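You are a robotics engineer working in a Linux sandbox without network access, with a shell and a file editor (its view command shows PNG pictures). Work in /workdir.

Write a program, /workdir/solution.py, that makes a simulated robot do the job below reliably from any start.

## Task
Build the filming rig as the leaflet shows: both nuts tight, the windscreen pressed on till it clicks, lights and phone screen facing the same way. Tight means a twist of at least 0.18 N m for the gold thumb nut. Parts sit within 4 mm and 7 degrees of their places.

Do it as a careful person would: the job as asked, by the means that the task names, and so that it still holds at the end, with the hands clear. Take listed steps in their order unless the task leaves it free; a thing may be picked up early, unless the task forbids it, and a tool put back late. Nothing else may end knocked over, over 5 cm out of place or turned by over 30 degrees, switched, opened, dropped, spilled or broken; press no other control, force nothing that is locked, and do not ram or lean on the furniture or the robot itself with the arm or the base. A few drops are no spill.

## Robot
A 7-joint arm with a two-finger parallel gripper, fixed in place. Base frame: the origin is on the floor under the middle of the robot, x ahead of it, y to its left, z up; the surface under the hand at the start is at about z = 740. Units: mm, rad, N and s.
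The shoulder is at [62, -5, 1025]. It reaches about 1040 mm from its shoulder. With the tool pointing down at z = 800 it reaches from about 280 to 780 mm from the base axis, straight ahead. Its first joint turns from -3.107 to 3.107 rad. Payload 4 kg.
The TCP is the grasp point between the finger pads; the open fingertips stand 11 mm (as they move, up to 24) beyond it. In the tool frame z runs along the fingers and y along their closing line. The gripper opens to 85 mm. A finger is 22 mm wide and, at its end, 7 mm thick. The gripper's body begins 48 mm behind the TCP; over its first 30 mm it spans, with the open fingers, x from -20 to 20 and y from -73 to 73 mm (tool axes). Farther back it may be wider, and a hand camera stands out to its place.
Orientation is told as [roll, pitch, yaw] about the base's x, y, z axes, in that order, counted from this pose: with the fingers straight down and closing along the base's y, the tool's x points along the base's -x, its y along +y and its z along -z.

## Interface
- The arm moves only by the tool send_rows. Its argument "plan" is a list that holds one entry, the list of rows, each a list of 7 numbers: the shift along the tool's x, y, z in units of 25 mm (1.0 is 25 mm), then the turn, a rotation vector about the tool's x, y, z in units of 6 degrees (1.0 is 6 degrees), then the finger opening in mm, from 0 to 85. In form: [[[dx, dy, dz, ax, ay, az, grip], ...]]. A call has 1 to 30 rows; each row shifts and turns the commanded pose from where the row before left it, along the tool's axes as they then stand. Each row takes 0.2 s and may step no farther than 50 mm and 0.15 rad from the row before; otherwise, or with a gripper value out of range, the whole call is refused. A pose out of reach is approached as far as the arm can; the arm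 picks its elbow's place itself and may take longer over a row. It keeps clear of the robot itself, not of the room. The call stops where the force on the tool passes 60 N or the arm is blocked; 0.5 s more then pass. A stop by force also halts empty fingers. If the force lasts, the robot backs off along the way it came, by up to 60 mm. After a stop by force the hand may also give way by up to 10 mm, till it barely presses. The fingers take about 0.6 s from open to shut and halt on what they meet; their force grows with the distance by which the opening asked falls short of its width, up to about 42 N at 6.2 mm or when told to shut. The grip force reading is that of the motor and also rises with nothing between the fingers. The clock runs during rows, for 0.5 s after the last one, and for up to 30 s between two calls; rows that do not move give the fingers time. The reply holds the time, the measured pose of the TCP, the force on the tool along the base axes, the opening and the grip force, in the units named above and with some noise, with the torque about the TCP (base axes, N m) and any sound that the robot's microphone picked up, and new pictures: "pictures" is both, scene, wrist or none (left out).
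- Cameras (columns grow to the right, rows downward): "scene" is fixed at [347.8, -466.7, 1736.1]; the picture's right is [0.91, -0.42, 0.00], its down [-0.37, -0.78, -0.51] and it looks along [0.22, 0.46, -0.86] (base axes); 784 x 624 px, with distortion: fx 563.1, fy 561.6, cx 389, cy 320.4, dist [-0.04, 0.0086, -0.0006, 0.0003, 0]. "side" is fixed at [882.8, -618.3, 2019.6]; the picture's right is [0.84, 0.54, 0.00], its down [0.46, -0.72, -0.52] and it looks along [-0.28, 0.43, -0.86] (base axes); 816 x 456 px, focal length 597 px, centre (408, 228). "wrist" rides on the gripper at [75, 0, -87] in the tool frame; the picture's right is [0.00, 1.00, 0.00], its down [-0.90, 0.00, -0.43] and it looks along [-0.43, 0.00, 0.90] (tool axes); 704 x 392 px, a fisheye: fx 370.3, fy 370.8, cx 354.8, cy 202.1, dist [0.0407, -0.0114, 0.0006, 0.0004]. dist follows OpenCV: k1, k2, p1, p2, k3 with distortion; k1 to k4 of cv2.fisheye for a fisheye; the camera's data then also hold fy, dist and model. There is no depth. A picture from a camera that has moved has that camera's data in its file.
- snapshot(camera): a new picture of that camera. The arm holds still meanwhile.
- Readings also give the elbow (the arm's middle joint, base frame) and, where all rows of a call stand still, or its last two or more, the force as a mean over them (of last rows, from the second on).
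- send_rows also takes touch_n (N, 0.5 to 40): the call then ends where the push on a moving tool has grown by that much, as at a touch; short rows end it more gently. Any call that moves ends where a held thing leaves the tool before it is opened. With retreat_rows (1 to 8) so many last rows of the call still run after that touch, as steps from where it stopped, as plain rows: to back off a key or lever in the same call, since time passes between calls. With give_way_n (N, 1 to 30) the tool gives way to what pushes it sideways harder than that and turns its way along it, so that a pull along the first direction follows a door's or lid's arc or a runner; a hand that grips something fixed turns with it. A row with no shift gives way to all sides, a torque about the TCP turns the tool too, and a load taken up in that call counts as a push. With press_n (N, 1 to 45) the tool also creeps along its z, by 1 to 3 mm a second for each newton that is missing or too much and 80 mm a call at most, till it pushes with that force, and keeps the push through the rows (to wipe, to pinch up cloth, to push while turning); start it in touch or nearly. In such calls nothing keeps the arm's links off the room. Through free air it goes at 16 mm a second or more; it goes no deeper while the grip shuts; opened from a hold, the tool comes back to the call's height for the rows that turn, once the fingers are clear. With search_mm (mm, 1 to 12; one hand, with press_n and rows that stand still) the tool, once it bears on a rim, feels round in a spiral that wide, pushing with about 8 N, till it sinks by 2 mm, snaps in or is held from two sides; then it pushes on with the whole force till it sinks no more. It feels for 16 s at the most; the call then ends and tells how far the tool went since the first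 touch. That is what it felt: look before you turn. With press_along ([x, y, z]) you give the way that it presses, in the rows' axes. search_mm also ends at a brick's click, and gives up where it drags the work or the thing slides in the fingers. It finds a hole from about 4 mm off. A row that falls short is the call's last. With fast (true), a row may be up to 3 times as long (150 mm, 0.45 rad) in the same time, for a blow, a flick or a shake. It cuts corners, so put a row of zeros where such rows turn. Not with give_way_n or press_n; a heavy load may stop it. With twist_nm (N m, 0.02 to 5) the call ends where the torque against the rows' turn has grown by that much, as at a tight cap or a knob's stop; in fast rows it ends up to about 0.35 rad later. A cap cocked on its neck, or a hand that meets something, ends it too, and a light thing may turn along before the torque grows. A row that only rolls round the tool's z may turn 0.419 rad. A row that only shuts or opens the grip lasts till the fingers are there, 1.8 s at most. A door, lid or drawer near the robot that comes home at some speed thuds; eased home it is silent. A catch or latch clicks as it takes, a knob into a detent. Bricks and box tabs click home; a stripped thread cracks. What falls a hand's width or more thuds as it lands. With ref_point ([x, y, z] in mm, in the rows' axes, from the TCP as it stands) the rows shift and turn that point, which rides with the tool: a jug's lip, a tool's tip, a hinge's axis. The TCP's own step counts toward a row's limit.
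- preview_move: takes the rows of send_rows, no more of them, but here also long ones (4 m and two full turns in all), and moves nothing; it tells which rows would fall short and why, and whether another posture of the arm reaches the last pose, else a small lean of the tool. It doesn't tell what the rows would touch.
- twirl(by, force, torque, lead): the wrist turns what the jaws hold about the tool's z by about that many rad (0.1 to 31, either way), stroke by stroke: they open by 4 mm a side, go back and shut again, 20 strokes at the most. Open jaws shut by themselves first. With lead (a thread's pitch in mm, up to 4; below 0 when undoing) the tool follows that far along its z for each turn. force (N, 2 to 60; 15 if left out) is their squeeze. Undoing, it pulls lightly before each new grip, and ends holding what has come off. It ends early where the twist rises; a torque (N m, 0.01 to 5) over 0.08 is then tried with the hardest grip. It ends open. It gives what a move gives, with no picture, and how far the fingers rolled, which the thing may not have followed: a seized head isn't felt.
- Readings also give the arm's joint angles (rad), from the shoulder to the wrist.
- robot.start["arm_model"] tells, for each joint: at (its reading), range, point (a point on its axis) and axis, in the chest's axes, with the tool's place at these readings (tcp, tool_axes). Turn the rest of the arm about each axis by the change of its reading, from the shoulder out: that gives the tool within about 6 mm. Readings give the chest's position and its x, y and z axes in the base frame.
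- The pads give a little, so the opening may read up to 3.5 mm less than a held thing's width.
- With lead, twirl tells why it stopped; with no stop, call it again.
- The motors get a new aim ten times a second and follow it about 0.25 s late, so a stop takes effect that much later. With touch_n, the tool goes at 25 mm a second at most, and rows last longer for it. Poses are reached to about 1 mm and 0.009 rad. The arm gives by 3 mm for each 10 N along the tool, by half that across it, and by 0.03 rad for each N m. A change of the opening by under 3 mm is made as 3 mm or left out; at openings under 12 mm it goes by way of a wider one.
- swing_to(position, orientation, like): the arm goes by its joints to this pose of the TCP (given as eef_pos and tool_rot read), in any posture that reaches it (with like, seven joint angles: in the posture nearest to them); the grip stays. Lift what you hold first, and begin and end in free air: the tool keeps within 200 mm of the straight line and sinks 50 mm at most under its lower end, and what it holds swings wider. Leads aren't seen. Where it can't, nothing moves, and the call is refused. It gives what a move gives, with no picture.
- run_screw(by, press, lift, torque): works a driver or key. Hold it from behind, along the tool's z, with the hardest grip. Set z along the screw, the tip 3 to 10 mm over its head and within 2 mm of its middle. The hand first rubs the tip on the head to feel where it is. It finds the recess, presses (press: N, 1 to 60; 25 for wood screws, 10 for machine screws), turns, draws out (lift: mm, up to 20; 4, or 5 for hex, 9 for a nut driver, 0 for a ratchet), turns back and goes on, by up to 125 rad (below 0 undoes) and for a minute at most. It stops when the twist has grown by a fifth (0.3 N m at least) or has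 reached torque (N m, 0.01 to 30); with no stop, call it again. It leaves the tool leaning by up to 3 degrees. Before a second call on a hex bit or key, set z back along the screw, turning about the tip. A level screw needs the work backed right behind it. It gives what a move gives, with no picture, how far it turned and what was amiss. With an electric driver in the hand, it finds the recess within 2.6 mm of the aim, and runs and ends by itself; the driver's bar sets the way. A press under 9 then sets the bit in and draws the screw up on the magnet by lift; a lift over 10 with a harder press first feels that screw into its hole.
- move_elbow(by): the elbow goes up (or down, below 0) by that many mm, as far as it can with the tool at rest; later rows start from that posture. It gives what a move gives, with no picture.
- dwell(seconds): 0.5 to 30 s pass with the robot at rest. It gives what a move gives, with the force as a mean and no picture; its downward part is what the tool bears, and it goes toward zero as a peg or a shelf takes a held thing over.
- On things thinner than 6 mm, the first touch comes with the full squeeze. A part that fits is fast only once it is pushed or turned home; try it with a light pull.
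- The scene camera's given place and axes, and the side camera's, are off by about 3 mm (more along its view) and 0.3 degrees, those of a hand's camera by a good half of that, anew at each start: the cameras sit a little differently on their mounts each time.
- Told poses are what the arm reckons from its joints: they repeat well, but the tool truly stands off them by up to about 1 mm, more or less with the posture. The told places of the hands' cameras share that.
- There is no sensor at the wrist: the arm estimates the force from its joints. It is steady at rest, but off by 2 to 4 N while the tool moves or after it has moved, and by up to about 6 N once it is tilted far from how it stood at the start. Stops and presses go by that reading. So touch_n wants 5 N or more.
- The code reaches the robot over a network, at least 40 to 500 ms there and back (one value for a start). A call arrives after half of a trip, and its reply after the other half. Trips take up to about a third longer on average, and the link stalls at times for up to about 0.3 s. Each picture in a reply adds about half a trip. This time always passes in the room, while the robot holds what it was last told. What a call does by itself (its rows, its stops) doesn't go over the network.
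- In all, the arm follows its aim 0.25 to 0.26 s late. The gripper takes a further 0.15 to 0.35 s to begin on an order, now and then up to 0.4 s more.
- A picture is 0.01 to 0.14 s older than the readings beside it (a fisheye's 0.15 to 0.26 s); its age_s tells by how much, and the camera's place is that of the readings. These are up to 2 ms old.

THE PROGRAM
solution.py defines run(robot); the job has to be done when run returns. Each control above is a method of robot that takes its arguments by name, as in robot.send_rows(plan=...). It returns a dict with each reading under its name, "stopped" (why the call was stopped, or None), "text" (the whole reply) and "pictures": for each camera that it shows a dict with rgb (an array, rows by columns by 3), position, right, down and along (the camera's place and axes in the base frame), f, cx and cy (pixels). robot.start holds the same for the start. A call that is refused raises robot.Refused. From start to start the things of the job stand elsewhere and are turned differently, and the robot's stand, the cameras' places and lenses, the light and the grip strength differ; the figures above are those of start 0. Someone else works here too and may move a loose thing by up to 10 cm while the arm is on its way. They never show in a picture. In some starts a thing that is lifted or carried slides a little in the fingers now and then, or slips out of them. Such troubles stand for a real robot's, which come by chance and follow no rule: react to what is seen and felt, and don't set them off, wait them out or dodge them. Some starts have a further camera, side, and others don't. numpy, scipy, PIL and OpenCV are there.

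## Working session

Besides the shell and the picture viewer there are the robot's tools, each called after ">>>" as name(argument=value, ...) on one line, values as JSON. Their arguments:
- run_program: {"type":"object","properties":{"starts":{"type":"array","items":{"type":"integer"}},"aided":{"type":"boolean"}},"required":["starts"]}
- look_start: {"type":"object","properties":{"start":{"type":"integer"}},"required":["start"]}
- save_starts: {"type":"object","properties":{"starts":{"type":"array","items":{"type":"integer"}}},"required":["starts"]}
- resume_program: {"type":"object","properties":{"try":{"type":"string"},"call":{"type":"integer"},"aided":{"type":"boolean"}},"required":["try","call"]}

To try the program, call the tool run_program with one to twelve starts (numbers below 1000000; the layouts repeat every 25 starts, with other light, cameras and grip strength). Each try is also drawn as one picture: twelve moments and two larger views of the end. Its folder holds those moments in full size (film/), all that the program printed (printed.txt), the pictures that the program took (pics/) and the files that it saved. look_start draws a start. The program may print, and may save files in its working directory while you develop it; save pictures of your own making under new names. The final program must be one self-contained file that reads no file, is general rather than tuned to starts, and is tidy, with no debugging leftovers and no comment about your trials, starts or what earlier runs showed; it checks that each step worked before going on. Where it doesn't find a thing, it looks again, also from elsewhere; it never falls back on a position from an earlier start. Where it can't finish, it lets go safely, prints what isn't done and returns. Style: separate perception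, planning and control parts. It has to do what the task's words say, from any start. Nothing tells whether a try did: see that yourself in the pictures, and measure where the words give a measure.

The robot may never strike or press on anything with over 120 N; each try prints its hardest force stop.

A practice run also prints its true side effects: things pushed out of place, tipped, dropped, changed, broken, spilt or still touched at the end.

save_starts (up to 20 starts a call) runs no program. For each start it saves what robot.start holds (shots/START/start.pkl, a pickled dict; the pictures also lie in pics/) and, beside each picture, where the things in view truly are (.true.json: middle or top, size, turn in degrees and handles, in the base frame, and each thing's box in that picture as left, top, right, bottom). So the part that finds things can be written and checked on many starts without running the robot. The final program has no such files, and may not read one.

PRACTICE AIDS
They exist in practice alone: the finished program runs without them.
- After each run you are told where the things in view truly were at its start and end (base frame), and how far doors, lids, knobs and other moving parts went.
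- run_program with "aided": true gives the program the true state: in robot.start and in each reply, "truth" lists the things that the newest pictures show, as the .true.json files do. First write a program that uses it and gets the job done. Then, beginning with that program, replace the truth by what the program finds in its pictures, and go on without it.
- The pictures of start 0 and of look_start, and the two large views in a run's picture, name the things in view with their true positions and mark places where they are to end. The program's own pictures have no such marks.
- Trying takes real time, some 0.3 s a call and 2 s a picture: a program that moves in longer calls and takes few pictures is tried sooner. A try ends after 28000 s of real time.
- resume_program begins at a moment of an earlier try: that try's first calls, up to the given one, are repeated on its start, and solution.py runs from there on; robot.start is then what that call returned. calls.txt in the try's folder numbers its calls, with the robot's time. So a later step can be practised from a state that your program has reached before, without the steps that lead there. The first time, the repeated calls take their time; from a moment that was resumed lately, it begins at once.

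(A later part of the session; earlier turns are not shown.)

```bash
cd /workdir; cat src/30_camera.py src/40_finding.py
```

```text
# =====================================================================================
# Perception: pictures, and fitting the shapes' lines to their edges
# =====================================================================================

# Hue and its leeway in degrees, range of saturation, range of brightness against the table's.
COLOURS = {
    'pink': (330, 32, (0.08, 0.9), (0, 9)), 'blue': (215, 22, (0.3, 2), (0, 9)), 'red': (2, 15, (0.4, 2), (0, 9)),
    'yellow': (52, 16, (0.3, 2), (0, 9)), 'orange': (26, 17, (0.5, 2), (0, 9)), 'purple': (268, 25, (0.2, 2), (0, 9)),
    'wood': (33, 16, (0.13, 0.9), (0, 9)), 'copper': (15, 25, (0.12, 2), (0, 9)), 'gold': (46, 18, (0.13, 2), (0, 9)),
    'white': (0, 999, (-1, 0.2), (0.9, 9)), 'paper': (0, 999, (-1, 0.3), (0.9, 9)), 'grey': (0, 999, (-1, 0.25), (-1, 9)),
    'dark': (0, 999, (-1, 2), (-1, 0.65)), 'dusk': (0, 999, (-1, 0.35), (-1, 0.9)),
    'screen': (88, 160, (-1, 2), (-1, 0.7)), 'any': (0, 999, (-1, 2), (-1, 9)),
}


def camera_frame(picture):
    u, _, vt = np.linalg.svd(np.array([picture[k] for k in ('right', 'down', 'along')], float).T)
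    return pose(picture['position'], u @ vt)


class View:
    """One picture with its camera; a picture of the hand camera also knows where the hand stood."""

    def __init__(self, picture, tool=None, opening=None):
        self.rgb = np.ascontiguousarray(picture['rgb'], np.uint8)
        self.told = camera_frame(picture)
        self.frame = self.told
        self.focal = np.array([picture['f'], picture.get('fy', picture['f'])], float)
        self.middle = np.array([picture['cx'], picture['cy']], float) - PIXEL_MIDDLE
        self.dist = np.array(picture.get('dist', np.zeros(5)), float)
        self.fisheye = picture.get('model') == 'fisheye'
        self.size = np.array(self.rgb.shape[1::-1])
        self.tool, self.opening = tool, opening
        self.cache = {}

    @property
    def eye(self):
        return self.frame[:3, 3]

    def correct(self, mount_error):
        self.frame = self.told @ mount_error
        self.cache.pop('hand', None)

    def project(self, points):
        q = (np.asarray(points, float) - self.eye) @ self.frame[:3, :3]
        k = self.dist
        if self.fisheye:
            radius = np.maximum(np.hypot(q[..., 0], q[..., 1]), 1e-9)
            angle = np.minimum(np.arctan2(radius, q[..., 2]), 1.5)
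            s = angle ** 2
            flat = q[..., :2] * (angle * (1 + s * (k[0] + s * (k[1] + s * (k[2] + s * k[3])))) / radius)[..., None]
        else:
            flat = np.clip(q[..., :2] / np.maximum(q[..., 2:], 1e-3), -2, 2)
            x, y = flat[..., 0], flat[..., 1]
            s = x * x + y * y
            gain = 1 + s * (k[0] + s * (k[1] + s * k[4]))
            flat = np.stack([x * gain + 2 * k[2] * x * y + k[3] * (s + 2 * x * x),
                             y * gain + k[2] * (s + 2 * y * y) + 2 * k[3] * x * y], -1)
        return flat * self.focal + self.middle

    def rays(self, pixels):
        flat = ((np.asarray(pixels, float) - self.middle) / self.focal).reshape(-1, 1, 2)
        undistort = cv2.fisheye.undistortPoints if self.fisheye else cv2.undistortPoints
        flat = undistort(flat, np.eye(3), self.dist).reshape(-1, 2)
        return unit(np.column_stack([flat, np.ones(len(flat))])) @ self.frame[:3, :3].T

    def on_level(self, pixels, z):
        rays = self.rays(pixels)
        return self.eye + rays * ((z - self.eye[2]) / np.minimum(rays[:, 2:], -1e-3))

    def inside(self, pixels, border=3):
        return ((pixels >= border) & (pixels <= self.size - 1 - border)).all(-1)

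    def flow(self, points):
        """The points' pixels, and the pixels' derivatives (n x 2 x 3) by the points."""
        pixels = self.project(points[:, None] + np.vstack([np.zeros(3), 0.01 * np.eye(3)]))
        return pixels[:, 0], (pixels[:, 1:] - pixels[:, :1]).transpose(0, 2, 1) / 0.01

    def shows(self, points, others=None):
        """Which points are in the picture and hidden neither by the hand nor by the other solids."""
        pixels = self.project(points)
        seen = self.inside(pixels)
        if self.tool is not None:
            seen &= lookup(self.hand_mask(), pixels) == 0
        if others is not None and len(others) and seen.any():
            seen[seen] = ~others.crossed(self.eye, points[seen]).any(1)
        return seen

    def silhouette(self, solids, grow=0):
        mask = np.zeros(self.rgb.shape[:2], np.uint8)
        signs = np.array(list(itertools.product((-1, 0, 1), repeat=3)))
        for centre, rot, half, corner in zip(solids.centre, solids.rot, solids.half, solids.corner):
            cut = 0.6 * corner
            points = np.vstack([signs * (half - cut * X), signs * (half - cut * Y)]) @ rot.T + centre
            points = points[(points - self.eye) @ self.frame[:3, 2] > 5]
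            if len(points) > 2:
                cv2.fillConvexPoly(mask, cv2.convexHull(np.rint(self.project(points)).astype(np.int32)), 1)
        return cv2.dilate(mask, disc(grow)) if grow else mask

    def hand_mask(self):
        if 'hand' not in self.cache:
            self.cache['hand'] = self.silhouette(finger_shape(self.opening).solids.moved(self.tool), 5)
        return self.cache['hand']

    def tones(self):
        """Lightness and two colour differences, lightly smoothed."""
        if 'tones' not in self.cache:
            r, g, b = cv2.GaussianBlur(self.rgb.astype(np.float32), (0, 0), 0.6).transpose(2, 0, 1)
            self.cache['tones'] = np.dstack([(r + 2 * g + b) / 4, 0.6 * (r - g), 0.6 * ((r + g) / 2 - b)])
        return self.cache['tones']

    def likeness(self, colour):
        """How much each pixel looks like the colour (0..1), with the grey table as the reference."""
        if 'hsv' not in self.cache:
            rgb = cv2.GaussianBlur(self.rgb.astype(np.float32), (0, 0), 0.8) + 4
            some = rgb[::4, ::4][self.hand_mask()[::4, ::4] == 0]
            plain = some[(np.ptp(some, axis=1) < 0.2 * some.max(1)) & (some.max(1) > 50)]
            grey = np.median(plain, axis=0) if len(plain) > 200 else np.full(3, 150, np.float32)
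            self.cache['hsv'] = cv2.cvtColor(rgb / grey, cv2.COLOR_RGB2HSV)
            self.cache['glare'] = np.clip((np.median(rgb, axis=2) - 235) / 25, 0, 0.6)
        if colour not in self.cache:
            hue, saturation, value = self.cache['hsv'].transpose(2, 0, 1)
            middle, width, (pale, rich), (dim, bright) = COLOURS[colour]
            terms = [(width - np.abs((hue - middle + 180) % 360 - 180)) / 8, (saturation - pale) / 0.08,
                     (rich - saturation) / 0.08, (value - dim) / 0.25, (bright - value) / 0.25]
            floor = self.cache['glare'] if bright > 1 else 0
            self.cache[colour] = np.clip(np.minimum.reduce(terms) + 0.5, floor, 1).astype(np.float16)
        return self.cache[colour]

    def edges_across(self, pixels, normals, reach):
        """Strength of the edges on a line through each pixel; gives the offsets and a row of strengths each."""
        offsets = np.arange(-reach - 1.5, reach + 1.6, 0.5)
        along = normals[:, ::-1] * (1, -1)
        grid = (pixels[:, None, None] + normals[:, None, None] * offsets[:, None]
                + along[:, None, None] * np.array([-2.0, -1, 0, 1, 2])[:, None, None]).astype(np.float32)
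        tones = cv2.remap(self.tones(), grid.reshape(len(pixels), -1, 2), None, cv2.INTER_LINEAR,
                          borderMode=cv2.BORDER_REPLICATE).reshape(len(pixels), 5, -1, 3).mean(1)
        return offsets[2:-2], norm(tones[:, 4:] + tones[:, 3:-1] - tones[:, 1:-3] - tones[:, :-4]) / 3


def disc(radius):
    return cv2.getStructuringElement(cv2.MORPH_ELLIPSE, (2 * radius + 1, 2 * radius + 1))


def lookup(image, pixels):
    index = np.rint(pixels).astype(int)
    return image[np.clip(index[..., 1], 0, image.shape[0] - 1), np.clip(index[..., 0], 0, image.shape[1] - 1)]


@dataclass
class Matches:
    """Line samples of a shape, paired with the picture's edges."""
    points: np.ndarray     # in the base frame
    slope: np.ndarray      # pixels across the line for each mm that the point moves
    gap: np.ndarray        # pixels from the line to the edge
    weight: np.ndarray     # of the line
    trust: np.ndarray      # 0..1, of the edge
    number: np.ndarray


def match_edges(view, shape, frame, reach, others=None, own_hand=False):
    """Looks up to `reach` pixels to both sides of each visible line for its edge."""
    points, along, _, weight, number = shape.contours(apply(inv(frame), view.eye))
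    points, along = apply(frame, points), along @ frame[:3, :3].T
    keep = view.inside(view.project(points)) if own_hand else view.shows(points, others)
    keep &= norm(np.cross(unit(points - view.eye), along)) > 0.25
    if keep.sum() < 4:
        return None
    points, along, weight, number = points[keep], along[keep], weight[keep], number[keep]
    pixels, flow = view.flow(points)
    run = np.einsum('nij,nj->ni', flow, along)
    normals = unit(run[:, ::-1] * (-1, 1))
    offsets, strength = view.edges_across(pixels, normals, reach)
    before, here, after = strength[:, :-2], strength[:, 1:-1], strength[:, 2:]
    trust = np.clip((here - 1.5) / 4, 0, 1) * (here >= before) * (here > after)
    best = (trust * here ** 0.3 * np.exp(-1.5 * (offsets[1:-1] / reach) ** 2)).argmax(1)
    rows = np.arange(len(best))
    before, here, after = before[rows, best], here[rows, best], after[rows, best]
    gap = offsets[1:-1][best] + np.clip(0.25 * (after - before) / np.maximum(2 * here - before - after, 1e-6), -0.5, 0.5)
    weight = weight * np.minimum(norm(run) * shape.step / 4, 1)
    return Matches(points, np.einsum('ni,nij->nj', normals, flow), gap, weight, trust[rows, best], number)


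def twist_columns(matches, pivot):
    return np.hstack([matches.slope, np.cross(matches.points - pivot, matches.slope)])


def twisted(frame, twist, pivot):
    return shifted(turned_about(frame, twist[3:], pivot), twist[:3])


def robust_step(columns, gap, weight, scale, stiffness, strain):
    """Least squares that discounts outliers, with springs (stiffness) that are already strained."""
    step = np.zeros(columns.shape[1])
    for softness in (2, 1.4, 1, 1):
        w = weight / (1 + ((gap - columns @ step) / (scale * softness)) ** 2) ** 2
        normal = columns.T @ (columns * w[:, None]) + stiffness
        step = np.linalg.solve(normal, columns.T @ (w * gap) - stiffness @ strain)
    return step, normal


def springs(shift, angle, rot=np.eye(3)):
    """Stiffness for a pose that may be off by these mm and radians along the axes of rot."""
    out = np.zeros((6, 6))
    out[:3, :3] = rot @ np.diag(np.broadcast_to(shift, 3) ** -2.0) @ rot.T
    out[3:, 3:] = rot @ np.diag(np.broadcast_to(angle, 3) ** -2.0) @ rot.T
    return out


@dataclass
class Fit:
    frame: np.ndarray
    score: float = 0.0      # share of the visible lines that lie on edges
    amount: float = 0.0     # how much line was visible
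    normal: np.ndarray = None
    colour: float = 0.0     # share of the visible surface that has its colour


def rating(fit):
    return fit.score * fit.colour * fit.amount / (fit.amount + 6)


def fit_pose(shape, frame, views, stiffness, reaches=(6, 4, 2.5, 2), others=None, anchor=None):
    """Moves a shape until its lines lie on the edges of the views; springs tie it to the anchor pose."""
    middle = shape.solids.centre.mean(0)
    anchor = frame if anchor is None else anchor
    fit = Fit(frame)
    for reach in reaches:
        found = [m for m in (match_edges(v, shape, frame, reach, others) for v in views) if m]
        if not found:
            return Fit(frame)
        pivot = apply(frame, middle)
        columns = np.vstack([twist_columns(m, pivot) for m in found])
        gap, weight, trust = (np.concatenate([getattr(m, k) for m in found]) for k in ('gap', 'weight', 'trust'))
        strain = np.concatenate([pivot - apply(anchor, middle), rotvec_of(frame[:3, :3] @ anchor[:3, :3].T)])
        step, normal = robust_step(columns, gap, weight * trust, 0.4 * reach, stiffness, strain)
        frame = twisted(frame, step, pivot)
        hits = trust * np.exp(-0.5 * ((gap - columns @ step) / 0.8) ** 2)
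        fit = Fit(frame, (weight * hits).sum() / weight.sum(), weight.sum(), normal)
    return fit



# =====================================================================================
# Perception: finding things
# =====================================================================================

LYING = springs((30, 30, 0.4), (0.002, 0.002, 0.5))
LOOSE = springs(15, 0.3)
STORED = springs((3, 3, 0.6), (0.02, 0.02, 0.04))


class Field:
    """Views laid over one another on level planes: edges and colours add up in the plane where they truly lie."""

    def __init__(self, views, low, high, cell, known):
        self.views, self.low, self.cell = views, np.asarray(low[:2], float), cell
        self.shape = tuple(4 * np.ceil((high[:2] - self.low) / (4 * cell)).astype(int))
        self.usable, self.tones, self.levels = [], [], {}
        for view in views:
            usable = 1 - np.maximum(view.hand_mask(), view.silhouette(known, 1))
            self.usable.append(np.pad(usable[3:-3, 3:-3], 3))
            blur = 0.4 * cell * view.focal[0] / (view.eye[2] - TABLE_Z)
            self.tones.append(cv2.GaussianBlur(view.tones(), (0, 0), blur))

    def places(self, cells):
        return self.low + (np.asarray(cells) + 0.5) * self.cell

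    def average(self, z, images, convert=lambda image: image):
        blocks = np.stack(np.meshgrid(*(np.arange(1.5, n, 4) for n in self.shape), indexing='ij'), -1)
        points = np.dstack([self.places(blocks), np.full(blocks.shape[:2], z)])
        total, count = 0, 0.25
        for view, usable, image in zip(self.views, self.usable, images):
            steep = (view.eye[2] - z) / norm(points - view.eye)
            grid = cv2.resize(np.dstack([view.project(points), steep]).astype(np.float32), self.shape[::-1])
            pixels = np.ascontiguousarray(grid[..., :2])
            weight = cv2.remap(usable, pixels, None, cv2.INTER_NEAREST) * np.maximum(grid[..., 2], 0)
            flat = cv2.remap(image, pixels, None, cv2.INTER_LINEAR, borderMode=cv2.BORDER_REPLICATE)
            total, count = total + weight * convert(flat), count + weight
        return total / count

    def edges(self, z):
        if z not in self.levels:
            sharp = self.average(z, self.tones, edge_directions)
            soft = cv2.GaussianBlur(np.dstack([sharp.real, sharp.imag]).astype(np.float32), (3, 3), 0.7)
            self.levels[z] = soft.view(np.complex64).ravel()
        return self.levels[z]

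    def colour(self, name, z):
        return self.average(z, [view.likeness(name).astype(np.float32) for view in self.views])


def edge_directions(tones):
    """Edges as complex numbers: the angle is twice that of the gradient, the size nears 1 for a clear edge."""
    gradient = (cv2.Sobel(tones, -1, 0, 1) + 1j * cv2.Sobel(tones, -1, 1, 0)) / 8
    doubled = gradient[..., 0] ** 2 + gradient[..., 1] ** 2 + gradient[..., 2] ** 2
    return doubled / (np.abs(doubled) + 9)


def level_lines(kind, frame, count=90):
    """Samples of the nearly level lines that a thing shows from above: points, directions and weights."""
    eyes = [(TABLE_Z + 450) * Z + 200 * heading(a) for a in spread(0, 2 * math.pi, 1.3)]
    seen = [kind.shape.contours(apply(inv(frame), eye)) for eye in eyes]
    points, along, weight = (np.concatenate([s[i] for s in seen]) for i in (0, 1, 3))
    along = along @ frame[:3, :3].T
    weight = weight * (np.abs(along[:, 2]) < 0.85)
    bearing = np.rint(np.arctan2(along[:, 1], along[:, 0]) / (math.pi / 4)).astype(int) % 4
    weight /= np.sqrt(np.bincount(bearing, weight)[bearing] + 1)
    chosen = np.random.default_rng(0).choice(len(points), count, p=weight / weight.sum())
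    return apply(frame, points[chosen]), along[chosen]


def top_patch(kind, frame):
    """The main colour that a thing shows from above, and samples of where it has it."""
    top = kind.normals @ frame[2, :3] > 0.5
    names, counts = np.unique(kind.paint[top], return_counts=True)
    colour = names[(counts * (names != 'any')).argmax()]
    skin = apply(frame, kind.skin[top & (kind.paint == colour)])
    return colour, skin[np.random.default_rng(0).integers(len(skin), size=30)]


def lying_guesses(kind, down, plane, allowed, count):
    """The poses in which the thing's lines and colour, with this side down, agree best with the field."""
    frame = kind.resting(down)
    points, along = level_lines(kind, frame)
    levels = TABLE_Z + 2.5 * plane.cell * np.rint((points[:, 2] - TABLE_Z) / (2.5 * plane.cell))
    colour, patch = top_patch(kind, frame)
    tint = plane.colour(colour, patch[:, 2].mean())
    radius = int(norm(np.vstack([points, patch])[:, :2]).max() / plane.cell) + 2
    cells = np.mgrid[radius:plane.shape[0] - radius, radius:plane.shape[1] - radius].reshape(2, -1).T
    cells = cells[cells.sum(1) % 2 == 0]
    busy = np.abs(plane.edges(np.sort(levels)[len(levels) // 2])).reshape(plane.shape)
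    for sign, reach in ((tint, radius // 2), (busy, radius)):
        cells = cells[cv2.dilate(sign, np.ones((2 * reach + 1,) * 2, np.uint8))[tuple(cells.T)] > 0.2]
    cells = cells[allowed(plane.places(cells))]
    if not len(cells):
        return []
    flat = cells @ (plane.shape[1], 1)
    span = 2 * math.pi / (kind.turns or 1e3) if abs(unit(down)[2]) > 0.99 else 2 * math.pi
    yaws = spread(0, span, min(0.2, 1.7 / radius))
    scores = np.zeros((len(yaws), len(cells)), np.float32)
    for score, yaw in zip(scores, yaws):
        rot = turn(yaw * Z)[:2, :2]
        lines, spots = (np.rint(p[:, :2] @ rot.T / plane.cell).astype(int) @ (plane.shape[1], 1) for p in (points, patch))
        wanted = (-np.exp(-2j * (np.arctan2(along[:, 1], along[:, 0]) + yaw))).astype(np.complex64)
        for z in np.unique(levels):
            score += (wanted[levels == z] @ plane.edges(z).take(lines[levels == z, None] + flat)).real
        score *= tint.take(spots[:, None] + flat).mean(0) / len(points)
    guesses = []
    for _ in range(count):
        row, column = np.unravel_index(scores.argmax(), scores.shape)
        guesses.append((scores[row, column], kind.resting(down, plane.places(cells[column]), yaws[row])))
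        apart = np.abs((yaws - yaws[row] + span / 2) % span - span / 2)
        scores[np.ix_(apart < 0.5, norm(cells - cells[column]) < max(4, 0.15 * radius))] = -1
    return guesses


def colour_agreement(kind, frame, views, others):
    """How well the visible surface has its colours (0..1); each colour counts about alike."""
    found = {}
    pick = np.random.default_rng(0).permutation(len(kind.skin))[:500]
    skin, normals, paint = kind.skin[pick], kind.normals[pick], kind.paint[pick]
    for view in views:
        eye = apply(inv(frame), view.eye)
        seen = (unit(eye - skin) * normals).sum(1) > 0.25
        seen[seen] = view.shows(apply(frame, skin[seen]), others)
        if seen.any():
            seen[seen] = ~kind.shape.solids.crossed(eye, skin[seen] + 1.5 * normals[seen]).any(1)
        for colour in np.unique(paint[seen]):
            pixels = view.project(apply(frame, skin[seen & (paint == colour)]))
            found.setdefault(colour, []).extend(lookup(view.likeness(colour), pixels).astype(float))
    weights = [math.sqrt(len(values)) for values in found.values()]
    return float(np.average([np.mean(v) for v in found.values()], weights=weights)) if found else 0.0


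def best_views(kind, frame, views, others, count):
    points = apply(frame, kind.skin[::max(1, len(kind.skin) // 25)])
    worth = [view.shows(points, others).mean() / norm(points.mean(0) - view.eye) for view in views]
    return [views[i] for i in np.argsort(worth)[::-1][:count] if worth[i] > 0]


def examine(kind, frame, views, others, stiffness, reaches=(6, 4, 2.5, 2), anchor=None):
    """Fits a thing from a guessed pose on, and rates the result by its edges and colours."""
    others = others.near(apply(frame, kind.middle), kind.radius + 150)
    views = best_views(kind, frame, views, others, 8 if kind.radius > 250 else 4)
    fit = fit_pose(kind.shape, frame, views, stiffness, reaches, others, anchor)
    fit.colour = colour_agreement(kind, fit.frame, views, others)
    return fit


def polished(kind, fit, views, others, stiffness, nudge=4.0):
    """A line may have caught the edge beside its own: tries again from poses close by."""
    middle = apply(fit.frame, kind.middle)
    starts = [shifted(fit.frame, nudge * way) for way in (X, Y, -X, -Y)]
    starts += [turned_about(fit.frame, side * 1.5 * nudge / kind.radius * Z, middle) for side in (1, -1)]
    return max([fit] + [examine(kind, s, views, others, stiffness, (5, 4, 3, 2), fit.frame) for s in starts], key=rating)


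def clashes(kind, frame, others):
    return len(others) > 0 and others.distances(apply(frame, kind.skin[::3])).min() < -4


def search(kind, plane, others, allowed, leaning=False):
    """The best fit of a thing that lies, or leans, somewhere in the field."""
    downs = kind.downs
    if leaning:
        downs = [turn(swing_between(-Z, unit(d))) @ (0.3 * way - Z) for d in downs for way in (X, Y, -X, -Y)]
    guesses = [lying_guesses(kind, down, plane, allowed, 10) for down in downs]
    ranked = sorted(((score * 0.95 ** rank, frame) for some in guesses for rank, (score, frame) in enumerate(some)),
                    key=lambda guess: -guess[0])
    fits, stiffness = [], LOOSE if leaning else LYING
    for score, frame in ranked[:30 if leaning else 14]:
        if score > 0.35 * ranked[0][0]:
            reach = 2 * plane.cell * max(v.focal[0] / norm(v.eye - frame[:3, 3]) for v in plane.views)
            fit = examine(kind, frame, plane.views, others, stiffness, (max(reach, 5), max(reach / 2, 4), 3, 2, 2))
            if not clashes(kind, fit.frame, others):
                fits.append(fit)
    return polished(kind, max(fits, key=rating), plane.views, others, stiffness) if fits else Fit(np.eye(4))


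def search_stores(kind, blocks, views, others):
    """The best fit of a part among the places where the blocks keep it."""
    yaws = np.arange(4 // (kind.turns or 4)) * math.pi / 2
    frames = [blocks[block] @ pose(place, turn(yaw * Z))
              for stored, block, place in STORES if stored is kind and block in blocks for yaw in yaws]
    return max((examine(kind, frame, views, others, STORED) for frame in frames), key=rating, default=Fit(np.eye(4)))


def calibrate(views, things=()):
    """How the hand camera truly sits against its told place: the finger pads must be where the hand has them,
    and the things (which are refitted) must be at the same place in all views."""
    ties = [springs(2.0, 0.005)] + [springs((30, 30, 0.7), (0.0005, 0.0005, 0.5))] * len(things)
    strain = np.zeros((len(ties), 6))
    for reach in (4, 3, 2, 2) if things else (9, 6, 4, 3, 2):
        found = []
        for view in views:
            error = inv(view.told) @ view.frame
            strain[0] = *error[:3, 3], *rotvec_of(error[:3, :3])
            seen = [match_edges(view, finger_shape(view.opening), view.tool, reach, own_hand=True)]
            seen += [match_edges(view, thing.kind.shape, thing.frame, reach) for thing in things]
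            for index, m in enumerate(seen):
                if m:
                    columns = np.zeros((len(m.gap), len(ties), 6))
                    columns[:, 0] = -(twist_columns(m, view.eye).reshape(-1, 3) @ view.frame[:3, :3]).reshape(-1, 6)
                    if index:
                        columns[:, index] = twist_columns(m, things[index - 1].frame[:3, 3])
                    found.append((columns.reshape(len(m.gap), -1), m.gap, m.weight * m.trust * (1 if index else 0.2)))
        step = robust_step(*map(np.concatenate, zip(*found)), 0.4 * reach, block_diag(*ties), strain.ravel())[0]
        strain += step.reshape(-1, 6)
        for thing, twist in zip(things, step.reshape(-1, 6)[1:]):
            thing.frame = twisted(thing.frame, twist, thing.frame[:3, 3])
        for view in views:
            view.correct(pose(strain[0, :3], turn(strain[0, 3:])))
    return pose(strain[0, :3], turn(strain[0, 3:]))
```

```bash
cd /workdir; cat src/45_world.py src/50_kinematics.py src/55_space.py src/70_arm.py
```

```text
# =====================================================================================
# Perception: the picture of the whole table
# =====================================================================================

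LARGE_KINDS = (BAR, PEG_BLOCK, SLOTTED_BLOCK, BASE, LEAFLET)
WANTED = (BAR, PEG_BLOCK, SLOTTED_BLOCK, BASE, RING_LIGHT, POP_SHIELD, PHONE, FILTER, MICROPHONE,
          CRADLE, MOUNT, WINDSCREEN, NUT, NUT, LEAFLET, BATTERY, FILL_LIGHT)
CONVINCING = 0.38


class World:
    """The table and the things that have been found on it."""

    def __init__(self, table=None, things=()):
        self.table, self.things = table, list(things)

    def copy(self):
        return World(self.table, [replace(thing) for thing in self.things])

    def all(self, kind):
        return [thing for thing in self.things if thing.kind is kind]

    def the(self, kind):
        return self.all(kind)[0]

    def missing(self):
        return [kind for i, kind in enumerate(WANTED) if WANTED[:i + 1].count(kind) > len(self.all(kind))]

    def solids(self, *left_out):
        return Solids.union([thing.solids for thing in self.things if thing not in left_out])

    def inset(self, places):
        """How far these places lie within the table's edges."""
        local = (places[..., :2] - self.table[:2, 3]) @ self.table[:2, :2]
        return (TABLE.size[:2] / 2 - np.abs(local)).min(-1)

    def find_table(self, views, bearing):
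        guess = SHOULDER + 600 * heading(bearing)
        plane = Field(views, guess - 1150, guess + 1150, 8, Solids())
        fit = search(TABLE, plane, Solids(), lambda places: norm(places - guess[:2]) < 400)
        if rating(fit) > 0.25:
            away = (fit.frame[:3, 3] - SHOULDER) @ fit.frame[:3, 1] > 0
            self.table = fit.frame if away else fit.frame @ HALF_TURN

    def find_missing(self, views):
        """Searches the whole table for what has not been found yet."""
        corners, fields = apply(self.table, TABLE.skin), {}
        for kind in self.missing():
            others = self.solids()
            fit = self.search_stores(kind, views, others)
            if rating(fit) < 0.3:
                cell, border = (4, 200) if kind in LARGE_KINDS else (2.5, 50)
                if cell not in fields:
                    fields[cell] = Field(views, corners.min(0) - border, corners.max(0) + border, cell, others)
                fit = self.search_table(kind, fields[cell], others)
                if rating(fit) < CONVINCING:
                    continue
            self.things.append(Thing(kind, fit.frame))

    def search_stores(self, kind, views, others):
        return search_stores(kind, {thing.kind: thing.frame for thing in self.things}, views, others)

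    def search_table(self, kind, plane, others):
        def on_table(places):
            return self.inset(places) > 0

        fit = search(kind, plane, others, on_table)
        if rating(fit) < 0.45 and kind not in LARGE_KINDS:
            leaning = search(kind, plane, others, on_table, leaning=True)
            fit = leaning if rating(leaning) > 1.15 * rating(fit) else fit
        return fit

# =====================================================================================
# Planning: the arm's postures
# =====================================================================================

UPPER_ARM, FOREARM, WRIST_TO_TCP = 420.8, 314.3, 309.5
JOINT_LOW = np.array([-2.95, -2.1, -2.95, 0.33, -2.9, -1.97, -2.85])
JOINT_HIGH = np.array([2.95, 2.1, 2.95, 2.47, 2.9, 1.97, 2.85])
FINGERS_DOWN = np.diag([-1.0, 1.0, -1.0])


def tool_of(joints):
    """Where the tool stands at these joint angles."""
    q = joints
    upper = turn(q[0] * Z) @ turn(q[1] * Y)
    fore = upper @ turn(-q[2] * Z) @ turn(q[3] * Y)
    hand = fore @ turn(-q[4] * Z) @ turn(q[5] * Y) @ turn((math.pi - q[6]) * Z)
    return pose(SHOULDER + UPPER_ARM * upper[:, 2] + FOREARM * fore[:, 2] + WRIST_TO_TCP * hand[:, 2], hand)


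def postures(tool):
    """The joint angles, with the elbow up, that give this tool pose: none, one or two sets."""
    x, y, z = tool[:3, 3] - WRIST_TO_TCP * tool[:3, 2] - SHOULDER
    bend = (x * x + y * y + z * z - UPPER_ARM ** 2 - FOREARM ** 2) / (2 * UPPER_ARM * FOREARM)
    if not math.cos(JOINT_HIGH[3]) < bend < math.cos(JOINT_LOW[3]) or math.hypot(x, y) < 130:
        return []
    q1, q4 = math.atan2(y, x), math.acos(bend)
    q2 = math.atan2(math.hypot(x, y), z) - math.atan2(FOREARM * math.sin(q4), UPPER_ARM + FOREARM * bend)
    m = turn(-(q2 + q4) * Y) @ turn(-q1 * Z) @ tool[:3, :3]
    found = []
    for s in (1, -1):
        q = np.array([q1, q2, 0, q4, -math.atan2(s * m[1, 2], s * m[0, 2]), s * math.acos(min(m[2, 2], 1)),
                      math.atan2(s * m[2, 1], s * m[2, 0])])
        if ((q > JOINT_LOW) & (q < JOINT_HIGH)).all():
            found.append(q)
    return found


def strain_of(joints):
    """Grows as the joints near the ends of their ranges."""
    slack = np.minimum(joints - JOINT_LOW, JOINT_HIGH - joints) / np.array([1, 1, 1, 0.4, 1.2, 0.3, 1.2])
    return float((np.maximum(1 - slack, 0) ** 2).sum() + 0.5 * max(0, 1 - abs(joints[5]) / 0.3))


def posture_chain(tools):
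    """Postures that lead through these tool poses without a flip of the wrist, or None."""
    options = []
    for tool in tools:
        options.append(postures(tool))
        if not options[-1]:
            return None
    chains = []
    for first in options[0]:
        chain = [first]
        for choice in options[1:]:
            chain.append(min(choice, key=lambda q: np.abs(q - chain[-1]).max()))
        if len(chain) == 1 or np.abs(np.diff(chain, axis=0)).max() < 1.3:
            chains.append(chain)
    return min(chains, key=lambda c: max(map(strain_of, c)), default=None)


def blend(a, b, share):
    """The pose that lies this share of the way from a to b."""
    rotvec = rotvec_of(b[:3, :3] @ a[:3, :3].T)
    return pose(a[:3, 3] + share * (b[:3, 3] - a[:3, 3]), turn(share * rotvec) @ a[:3, :3])


def camera_stand(eye, bearing, lean):
    """The tool pose that puts the hand camera at the eye, leaning from straight down toward the bearing."""
    along = heading(bearing) * math.sin(lean) - Z * math.cos(lean)
    right = heading(bearing - math.pi / 2)
    return pose(eye, np.array([right, np.cross(along, right), along]).T) @ inv(CAMERA_MOUNT)

# =====================================================================================
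# Planning: free space and routes
# =====================================================================================

@functools.lru_cache(maxsize=None)
def hand_body(opening):
    """Points on the hand (tool frame), each with the distance that it has to keep from things."""
    fingers, layers = finger_shape(opening), []
    for shape, step in ((fingers, 5), (fingers, 10), (wrist_shape(), 17)):
        points = shape.skin(step)[0]
        behind = tip_reach(opening) - points[:, 2]
        keep = (behind < 37.5) == (step == 5)
        layers.append(np.column_stack([points, np.interp(behind, (0, 10, 40, 100, 200), (1, 1, 3, 8, 15))])[keep])
    return np.vstack(layers)


def laden_body(opening, kind, in_hand):
    return np.vstack([hand_body(round(opening)), np.column_stack([apply(in_hand, kind.skin), np.ones(len(kind.skin))])])


class Space:
    """Tells how freely the hand and its load stand among the things, the table, the walls and the robot."""
    AMPLE = 30.0

    def __init__(self, world, *left_out):
        self.table, self.solids = world.table, world.solids(*left_out)
        reach = (np.abs(self.solids.rot) @ self.solids.half[..., None])[..., 0] + self.AMPLE
        self.low, self.high = self.solids.centre - reach, self.solids.centre + reach

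    def in_room(self, points, keep):
        local = (points - self.table[:3, 3]) @ self.table[:3, :3]
        beyond = np.maximum(np.abs(local[:, 0]) - TABLE.size[0] / 2, local[:, 1] - TABLE.size[1] / 2)
        column = np.maximum(norm(points[:, :2] - SHOULDER[:2]) - 95, points[:, 2] - SHOULDER[2] - 200)
        return (np.minimum.reduce([points[:, 2] - TABLE_Z, 35 - beyond, column]) >= keep).all()

    def clearance(self, body, *tools):
        """The least room to spare at these tool poses; below zero, something is in the way."""
        least = self.AMPLE
        for tool in tools:
            points = apply(tool, body[:, :3])
            if not self.in_room(points, body[:, 3]):
                return -1.0
            low = points[:, 2] < self.high[:, 2].max(initial=0)
            points, keep = points[low], body[low, 3]
            for some in np.array_split(np.argsort(points[:, 2]), 3) if len(points) > 2 else []:
                near = ((self.low < points[some].max(0)) & (self.high > points[some].min(0))).all(1)
                if near.any():
                    least = min(least, (self.solids[near].distances(points[some]).min(1) - keep[some]).min())
            if least < 0:
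                break
        return least

    def along_line(self, body, start, end):
        length = max(norm(end[:3, 3] - start[:3, 3]), 200 * angle_between(start, end))
        return self.clearance(body, *(blend(start, end, share) for share in spread(0, 1, 15 / max(length, 1))))

    def along_swing(self, body, start, end):
        count = 2 + int(np.abs(end - start) @ (600, 500, 300, 400, 200, 350, 150) / 35)
        tools = [tool_of(joints) for joints in np.linspace(start, end, count)]
        lowest = min((body[:, :3] @ tool[2, :3]).min() + tool[2, 3] for tool in tools)
        return min(lowest - TABLE_Z, self.clearance(body, *tools))


def raised(tool, z, like):
    """The pose at height z over the tool's, drawn toward a middling distance as far as the reach demands."""
    out = (tool[:3, 3] - WRIST_TO_TCP * tool[:3, 2] - SHOULDER) * (1, 1, 0)
    for drawn in range(0, 260, 15):
        high = shifted(tool, max(z - tool[2, 3], 0) * Z + drawn * unit(out) * np.sign(400 - norm(out)))
        options = [q for q in postures(high) if abs(q[4] + q[6] - like[4] - like[6]) < 2.5]
        if options:
            return high, min(options, key=lambda q: np.abs(q - like).max())
    return None, None


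def plan_route(space, body, tool, joints, goal, goal_joints):
    """A way to the goal, as a list of tool poses (straight moves) and joint angles (swings); None if there is none."""
    least = [min(space.clearance(body, end), 4) - 2 for end in (tool, goal)]
    close = norm(goal[:3, 3] - tool[:3, 3]) < 150 and angle_between(tool, goal) < 0.4
    if close and np.abs(goal_joints - joints).max() < 0.9 and space.along_line(body, tool, goal) >= min(least):
        return [goal]
    for spare, rise in itertools.product((22, 8), range(0, 400, 30)):
        z = max(tool[2, 3], goal[2, 3]) + rise
        (over_start, first), (over_goal, last) = raised(tool, z, joints), raised(goal, z, goal_joints)
        if first is None:
            over_start, first = tool, joints
        if last is None or space.along_swing(body, first, last) < spare:
            continue
        climbs = [climb(space, body, *ends) for ends in ((tool, over_start, least[0]), (goal, over_goal, least[1]))]
        if None not in climbs:
            hops = math.ceil(np.abs((last - first) / (1.1, 1, 1, 1, 1.4, 0.9, 2.2)).max() + 1e-6)
            return [*climbs[0][1:], *np.linspace(first, last, hops + 1)[1:], *climbs[1][-2::-1]]
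    return None


def climb(space, body, low, high, least):
    """Poses from low to high: straight if that is free, else by way of a step back or aside."""
    if norm(high[:3, 3] - low[:3, 3]) < 1:
        return [low]
    if space.along_line(body, low, high) >= least:
        return [low, high]
    for far, way in itertools.product((40, 90, 150), [-low[:3, 2]] + [heading(a) for a in spread(0, 6.28, 0.8)]):
        via = shifted(low, far * way)
        if postures(via) and min(space.along_line(body, low, via), space.along_line(body, via, high)) >= least:
            return [low, via, high]
    return None

# =====================================================================================
# Control: moving the arm and the fingers
# =====================================================================================

ROW_SECONDS, ROW_SHIFT, ROW_TURN, MOST_ROWS = 0.2, 25.0, 6 * DEG, 30


class Arm:
    """Sends moves to the robot and keeps its latest readings."""

    def __init__(self, robot):
        self.robot = robot
        self.bias = np.zeros(3)
        self.note(robot.start)
        self.asked = WIDEST

    def note(self, reply):
        """Takes over a reply's readings; tool poses are kept in line with the hand camera's told place."""
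        self.reply = reply
        self.joints = np.array(reply['joint angles'], float)
        self.opening = float(reply['grip_width'])
        self.force = np.array(reply.get('mean force', reply['ft_force']), float)
        picture = (reply.get('pictures') or {}).get('wrist')
        if picture:
            self.tool = camera_frame(picture) @ inv(CAMERA_MOUNT)
            self.bias += (self.tool[:3, 3] - reply['eef_pos'] - self.bias) * (0.25 if self.bias.any() else 1)
        else:
            rot = Rotation.from_euler('xyz', reply['tool_rot']).as_matrix() @ FINGERS_DOWN
            self.tool = pose(self.bias + reply['eef_pos'], rot)
        return not reply['stopped']

    def rows_through(self, goals, speed):
        rows, here = [], self.tool
        for goal in goals:
            origin = here
            length = max(norm(goal[:3, 3] - here[:3, 3]), 340 * angle_between(here, goal))
            count = max(1, math.ceil(1.5 * length / (speed * ROW_SECONDS)))
            for share in np.arange(1, count + 1) / count:
                there = blend(origin, goal, share * share * (3 - 2 * share))
                step, here = inv(here) @ there, there
                rows.append([*(step[:3, 3] / ROW_SHIFT), *(rotvec_of(step[:3, :3]) / ROW_TURN), self.asked])
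        return rows

    def still_rows(self, count):
        return [[0, 0, 0, 0, 0, 0, self.asked]] * count

    def send(self, rows, **options):
        """Runs the rows; tells whether they ran to their end."""
        rows = np.array(rows, float).tolist()
        return all(self.note(self.robot.send_rows(plan=[rows[i:i + MOST_ROWS]], **options))
                   for i in range(0, len(rows), MOST_ROWS))

    def move(self, *goals, speed=235, settle=0, **options):
        return self.send(self.rows_through(goals, speed) + self.still_rows(settle), **options)

    def move_by(self, shift, **options):
        return self.move(shifted(self.tool, shift), **options)

    def swing(self, joints):
        tool = tool_of(joints)
        angles = Rotation.from_matrix(tool[:3, :3] @ FINGERS_DOWN).as_euler('xyz')
        try:
            return self.note(self.robot.swing_to(position=(tool[:3, 3] - self.bias).tolist(),
                                                 orientation=angles.tolist(), like=joints.tolist()))
        except self.robot.Refused:
            return False

    def grip(self, opening):
        self.asked = float(np.clip(opening, 0, WIDEST))
        self.send(self.still_rows(3))
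        return self.opening

    def picture(self):
        """A picture of the hand camera, taken once the arm has come to rest."""
        self.send(self.still_rows(2), pictures='wrist')
        return self.reply['pictures']['wrist']
```

```bash
cd /workdir; cat src/60_grasps.py; cat dev/build.sh dev/ed.py dev/e7.py dev/worlds.py
```

```text
# =====================================================================================
# Planning: how to take a part and bring it to its place
# =====================================================================================

STAND_OFF, LIFT, HOVER = 50.0, 28.0, 7.0


@dataclass
class Grasp:
    hand: np.ndarray       # the tool's pose in the part's frame
    width: float
    opening: float         # of the fingers on the way in
    lean: float            # the part rolls by this angle as the fingers shut
    cost: float

    @property
    def release(self):
        return min(self.width + 8, WIDEST)

    def tool_at(self, kind, frame):
        """The tool's pose to take a part that lies at this frame."""
        tool = frame @ self.hand
        if not self.lean:
            return tool
        rolled = turned_about(frame, self.lean * tool[:3, 0], apply(frame, kind.middle))
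        sunk = apply(frame, kind.skin)[:, 2].min() - apply(rolled, kind.skin)[:, 2].min()
        return shifted(rolled, sunk * Z) @ self.hand


@dataclass
class Transfer:
    grasp: Grasp
    target: np.ndarray     # the part's pose at the end
    pick_joints: np.ndarray
    place_joints: np.ndarray
    cost: float
    final: bool = True     # else the part is only laid down, to be taken anew


def backed(tool, distance):
    return shifted(tool, -distance * tool[:3, 2])


def tilt_of(frame, axis=Z):
    return math.acos(np.clip(frame[:3, 2] @ axis, -1, 1))


def is_stored(thing):
    return any(kind is thing.kind for kind, _, _ in STORES) and tilt_of(thing.frame) < 0.3


def grasp_choices(thing):
    """All ways to take a thing from above; each is a list of grasps that differ in depth and opening."""
    rot = thing.frame[:3, :3]
    level = math.atan2(-rot[2, 0], rot[2, 1])
    for hold in thing.kind.holds:
        axes = [heading(level + a * DEG) for a in range(0, 180, 15)] if hold.axis is None else [hold.axis]
        leans = (0,) if hold.axis is None or is_stored(thing) else (0, 6 * DEG, -6 * DEG, 12 * DEG, -12 * DEG)
        openings = sorted({min(hold.width + extra, WIDEST) for extra in (16, 8)}, reverse=True)
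        for axis, angle in itertools.product(axes, np.arange(-180, 180, 7.5) * DEG):
            approach = turn(angle * axis) @ (-Z if abs(axis[2]) < 0.5 else X)
            if abs(rot[2] @ axis) > 0.33 or rot[2] @ approach > -0.45:
                continue
            for side, lean in itertools.product((1, -1), leans):
                hand = pose(hold.spot, np.array([np.cross(side * axis, approach), side * axis, approach]).T)
                cost = hold.cost + 0.8 * math.acos(min(-rot[2] @ approach, 1)) ** 2 + (1 + 8 * abs(lean)) * (lean != 0)
                yield [Grasp(backed(hand, tip_reach(hold.width) - depth), hold.width, opening, lean,
                             cost + 0.15 * i + 0.3 * j)
                       for j, opening in enumerate(openings) for i, depth in enumerate(hold.depths)]


def crowding(clearance):
    return 2.0 * max(0.0, 1 - clearance / 12) ** 2


class TransferPlanner:
    """Finds the grasp that suits both where a thing lies and where it is to go."""

    def __init__(self, world, thing):
        self.world, self.thing, self.kind = world, thing, thing.kind
        self.space = Space(world, thing)
        self.picks, self.pick_costs = [], {}
        for grasps in grasp_choices(thing):
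            tool = grasps[0].tool_at(thing.kind, thing.frame)
            chain = posture_chain([backed(tool, STAND_OFF), tool, shifted(tool, LIFT * Z)])
            if chain:
                self.picks.append((grasps[0].cost + 0.5 * max(map(strain_of, chain)), chain[0], grasps))
        self.picks.sort(key=lambda pick: pick[0])

    def pick_cost(self, grasp):
        if id(grasp) not in self.pick_costs:
            tool, wide = grasp.tool_at(self.kind, self.thing.frame), hand_body(round(grasp.opening))
            room = self.space.clearance(hand_body(round(grasp.width)), tool)
            if room >= 0:
                room = min(room, self.space.clearance(wide, *(backed(tool, d) for d in (0, 15, 32, STAND_OFF))))
            if room >= 0 and self.kind.shape.solids.distances(apply(grasp.hand, wide[:, :3])).min() < 1:
                room = -1
            self.pick_costs[id(grasp)] = crowding(room) if room >= 0 else math.inf
        return self.pick_costs[id(grasp)]

    def place_cost(self, grasp, target, entry):
        tool = target @ grasp.hand
        room = self.space.clearance(hand_body(round(grasp.width)), tool, shifted(tool, (entry + HOVER) * Z))
        if room >= 0:
            room = min(room, self.space.clearance(hand_body(round(grasp.release)),
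                                                  *(backed(tool, d) for d in (0, 20, STAND_OFF))))
        return crowding(room) if room >= 0 else math.inf

    def best(self, targets, entry, most_tilt, bound=math.inf):
        """The cheapest transfer to one of the target poses, if there is one that costs less than the bound."""
        best, slack = None, 0.1
        for base_cost, pick_joints, grasps in self.picks:
            if base_cost + slack >= bound:
                break
            places = []
            for target in targets:
                tool = target @ grasps[0].hand
                tilt = tilt_of(tool, -Z)
                cost = base_cost + 1.6 * tilt ** 2
                if tilt <= most_tilt and cost + slack < bound:
                    chain = posture_chain([shifted(tool, (entry + HOVER) * Z), tool, backed(tool, STAND_OFF)])
                    if chain:
                        cost += max(map(strain_of, chain)) + 0.05 * np.abs(chain[0] - pick_joints).max()
                        places.append((cost, target, chain[0]))
            for (cost, target, joints), grasp in itertools.product(sorted(places, key=lambda p: p[0]), grasps):
                cost += grasp.cost - grasps[0].cost
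                if cost + slack < bound and cost + self.pick_cost(grasp) < bound:
                    crowded = self.pick_cost(grasp) + self.place_cost(grasp, target, entry)
                    if cost + crowded < bound:
                        best, bound = Transfer(grasp, target, pick_joints, joints, cost + crowded), cost + crowded
                    slack += 0.03 * (best is not None)
        return best


def seat_poses(world, seat):
    """The poses, all equally right, that the part may have in its seat."""
    count = seat.kind.turns or 12
    return [world.the(seat.host).frame @ pose(seat.place, turn(2 * math.pi * i / count * Z)) for i in range(count)]


def seat_room(world, seat, thing):
    """How far a part, in its seat and on the way down to it, stays from all that is not part of the rig."""
    space = Space(world, thing, *(t for t in world.things if t.seat or t.kind is BASE))
    body = np.column_stack([seat.kind.skin, np.ones(len(seat.kind.skin))])
    return space.clearance(body, *(shifted(seat_poses(world, seat)[0], up * Z) for up in range(0, 70, 14)))


def free_places(world, thing, count=3):
    """Roomy places on the table, within easy reach and away from where the bar will be."""
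    places = np.array([SHOULDER * (1, 1, 0) + far * heading(a) + TABLE_Z * Z
                       for far in range(320, 600, 25) for a in spread(-2, 2, 0.06)])
    places = places[world.inset(places) > 45 + thing.kind.radius]
    solids = Solids.union([world.solids(thing), BAR.shape.solids.moved(world.the(BASE).frame)])
    room = np.min([solids.distances(places + z * Z).min(1) for z in (10, 70, 130)], axis=0) - thing.kind.radius
    worth = np.where(room > 8, np.minimum(room, 90) - 0.15 * np.abs(norm(places[:, :2] - SHOULDER[:2]) - 470), -np.inf)
    found = []
    while len(found) < count and np.isfinite(worth.max(initial=-np.inf)):
        found.append(places[worth.argmax()])
        worth[norm(places - found[-1]) < 110] = -np.inf
    return found


def plan_transfer(world, thing, seat):
    """The next transfer that brings a thing toward its seat: straight there, or to a handier pose on the table."""
    targets, most_tilt = seat_poses(world, seat), (3 if thing.kind is NUT else 62) * DEG
    planner = TransferPlanner(world, thing)
    best = planner.best(targets, seat.entry, most_tilt)
    if best and best.cost < 6:
        return best
    downs = thing.kind.downs[:2] if thing.kind.turns else thing.kind.downs[:1]
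    for place in [] if is_stored(thing) else free_places(world, thing):
        onward = []
        for down, yaw in itertools.product(downs, spread(0, 2 * math.pi / (thing.kind.turns or 8), math.pi / 4)):
            trial = world.copy()
            laid = trial.things[world.things.index(thing)]
            laid.frame = thing.kind.resting(down, place, yaw)
            second = TransferPlanner(trial, laid).best(targets, seat.entry, most_tilt, best.cost - 3 if best else math.inf)
            if second:
                onward.append((second.cost + 3, laid.frame))
        for cost, frame in sorted(onward, key=lambda pair: pair[0]):
            turns = [0] if thing.kind.turns else spread(0, 2 * math.pi, math.pi / 4)
            first = planner.best([frame @ pose(rot=turn(a * Z)) for a in turns], 0, 62 * DEG,
                                 best.cost - cost if best else math.inf)
            if first:
                best = replace(first, cost=first.cost + cost, final=False)
        if best:
            break
    return best


def plan_step(world, seat):
    """The loose thing that gets into the seat most easily, and its next transfer; (None, None) if none does."""
    plans = [(thing, plan_transfer(world, thing, seat)) for thing in world.all(seat.kind) if not thing.seat]
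    return min((p for p in plans if p[1]), key=lambda p: p[1].cost, default=(None, None))


def rehearse(world, base_frame, bound=math.inf):
    """What each step of the build would cost with the base at this pose; ends early once the sum passes the bound."""
    world, costs = world.copy(), []
    world.the(BASE).frame = base_frame
    for seat in SEATS:
        spare = next(t for t in world.all(seat.kind) if not t.seat)
        room = seat_room(world, seat, spare)
        thing, transfer = plan_step(world, seat) if room > 3 else (None, None)
        thing = thing or spare
        costs.append(transfer.cost + crowding(room) if transfer else 100)
        thing.frame, thing.seat = seat_poses(world, seat)[0], seat
        if sum(costs) > bound:
            break
    return costs
#!/bin/bash
# usage: build.sh [dev files...]
cd /workdir; cat src/*.py "$@" > solution.py; python3 -m py_compile solution.py && wc -l solution.py
def ed(p,*pairs):
    p='/workdir/'+p; s=open(p).read()
    for a,b in zip(pairs[::2],pairs[1::2]):
        assert s.count(a)==1,(s.count(a),a)
        s=s.replace(a,b)
    open(p,'w').write(s)
def redef(p,name,new):
    """replace a top-level def/class or a method (name with leading 4 spaces)"""
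    import re
    p='/workdir/'+p; L=open(p).read().split('\n'); ind=len(name)-len(name.lstrip()); name=name.strip()
    i=[k for k,l in enumerate(L) if re.match(' '*ind+r'(def|class) '+name+r'\b',l)]; assert len(i)==1,(name,i); i=i[0]
    j=i+1
    while j<len(L) and (not L[j].strip() or len(L[j])-len(L[j].lstrip())>ind): j+=1
    while not L[j-1].strip(): j-=1
    if not new.strip():
        while not L[i-1].strip(): i-=1
    L[i:j]=new.strip('\n').split('\n') if new.strip() else []
    open(p,'w').write('\n'.join(L))
import pickle
def run(robot):
    a = Arm(robot); S = []; truth = {}
    def keep(p, name, r):
        S.append(dict(p, name=name, tcp=(a.tool[:3, 3].copy(), a.tool[:3, :3].copy()), grip=a.opening, truth=r.get('truth'), q=a.joints, eef=r['eef_pos'], rot=r['tool_rot']))
    for k, p in robot.start['pictures'].items(): keep(p, k, robot.start)
    v = View(robot.start['pictures']['scene']); c = v.on_level(v.middle[None], TABLE_Z)[0] - SHOULDER
    az = math.atan2(c[1], c[0])
    for r, z, lean, da, w in [(440, 1170, 14, -56, 85), (440, 1170, 14, -28, 60), (440, 1170, 14, 0, 30), (440, 1170, 14, 28, 70), (440, 1170, 14, 56, 85),
                              (630, 1220, 0, 33, 85), (630, 1220, 0, 0, 85), (630, 1220, 0, -33, 85)]:
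        b = az + da * DEG
        q = posture_chain([camera_stand(SHOULDER * (1, 1, 0) + r * heading(b) + z * Z, b, lean * DEG)])[0]
        q0 = a.joints
        if not a.swing(q):
            print('hops', q0, q)
            for s in (.33, .66, 1): print(a.swing(q0 + s * (q - q0)))
        if w != a.asked: a.grip(w)
        keep(a.picture(), 'survey', a.reply)
    for k in robot.start['pictures']:
        if k != 'wrist':
            r = robot.snapshot(camera=k); r.setdefault('eef_pos', None); r.setdefault('tool_rot', None); keep(r['pictures'][k], k, r)
    print(a.reply['time'], r['eef_pos'])
    pickle.dump(S, open('shots.pkl', 'wb'))
# worlds from truth, for offline planning
exec(open('/workdir/dev/lib.py').read())
def truth_world(s):
    T=pickle.load(open('/workdir/tmp/truth0.pkl','rb'))[s]; W=World()
    K={'rig base':BASE,'battery':BATTERY,'rig bar':BAR,'nut':NUT,'ring light':RING_LIGHT,'cradle':CRADLE,'fill':FILL_LIGHT,'mount':MOUNT,'filter':FILTER,'pencil':MICROPHONE,'purple phone':PHONE,'pop':POP_SHIELD,'windscreen':WINDSCREEN,'rig leaflet':LEAFLET}
    for t in T:
        k=[v for n,v in K.items() if n in t['name']]
        if not k: continue
        k=k[0];R=turn(t['yaw']*DEG*Z)@turn(t['tilt']*DEG*X)
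        if k is FILL_LIGHT:
            d={3:'009_start28',21:'010_start46',23:'010_start48'}.get(s)
            if d: R=dict(pickle.load(open(f'/workdir/tmp/det_{d}.pkl','rb'))[0])['fill light'][:3,:3]
        F=pose(t['centre']-R@k.middle,R)
        if not any(x[0] is k for x in STORES): F[2,3]-=apply(F,k.skin)[:,2].min()-740
        W.things.append(Thing(k,F))
    for b,k,x in ((PEG_BLOCK,RING_LIGHT,135),(SLOTTED_BLOCK,PHONE,61)):
        F=W.the(k).frame@pose(rot=turn(90*DEG*Z))@pose((-x,0,0));F[2,3]=740;W.things.append(Thing(b,F))
    try: W.table=pickle.load(open(f'/workdir/tmp/table{s}.pkl','rb'))[0];L=pickle.load(open(f'/workdir/tmp/table{s}.pkl','rb'))[1]
    except FileNotFoundError:
        d=pickle.load(open(f'/workdir/shots/{s}/start.pkl','rb'));tool=pose(d['eef_pos'],FINGERS_DOWN)
        V=[View(p,tool,85) for p in d['pictures'].values()];c=W.the(BASE).middle-SHOULDER
        W.find_table(V,math.atan2(c[1],c[0]));P=apply(W.table,TABLE.skin)
        L=W.search_table(LEAFLET,Field(V,P.min(0)-200,P.max(0)+200,5,W.solids()),W.solids());print('leaf',s,rating(L),L.frame[:3,3],W.table[:3,3]);L=L.frame
        pickle.dump((W.table,L),open(f'/workdir/tmp/table{s}.pkl','wb'))
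    if not W.all(LEAFLET): W.things.append(Thing(LEAFLET,L))
    return W
if __name__=='__main__':
    for s in map(int,sys.argv[1:]):
        W=truth_world(s);B=W.the(BASE).frame
        for F in (B,B@HALF_TURN):
            t0=time.time();c=rehearse(W,F);print(s,'front %4.0f'%(math.atan2(-F[1,1],-F[0,1])/DEG),' '.join('%4.1f'%x if x<99 else '  XX' for x in c),'%.0fs'%(time.time()-t0),flush=True)
```

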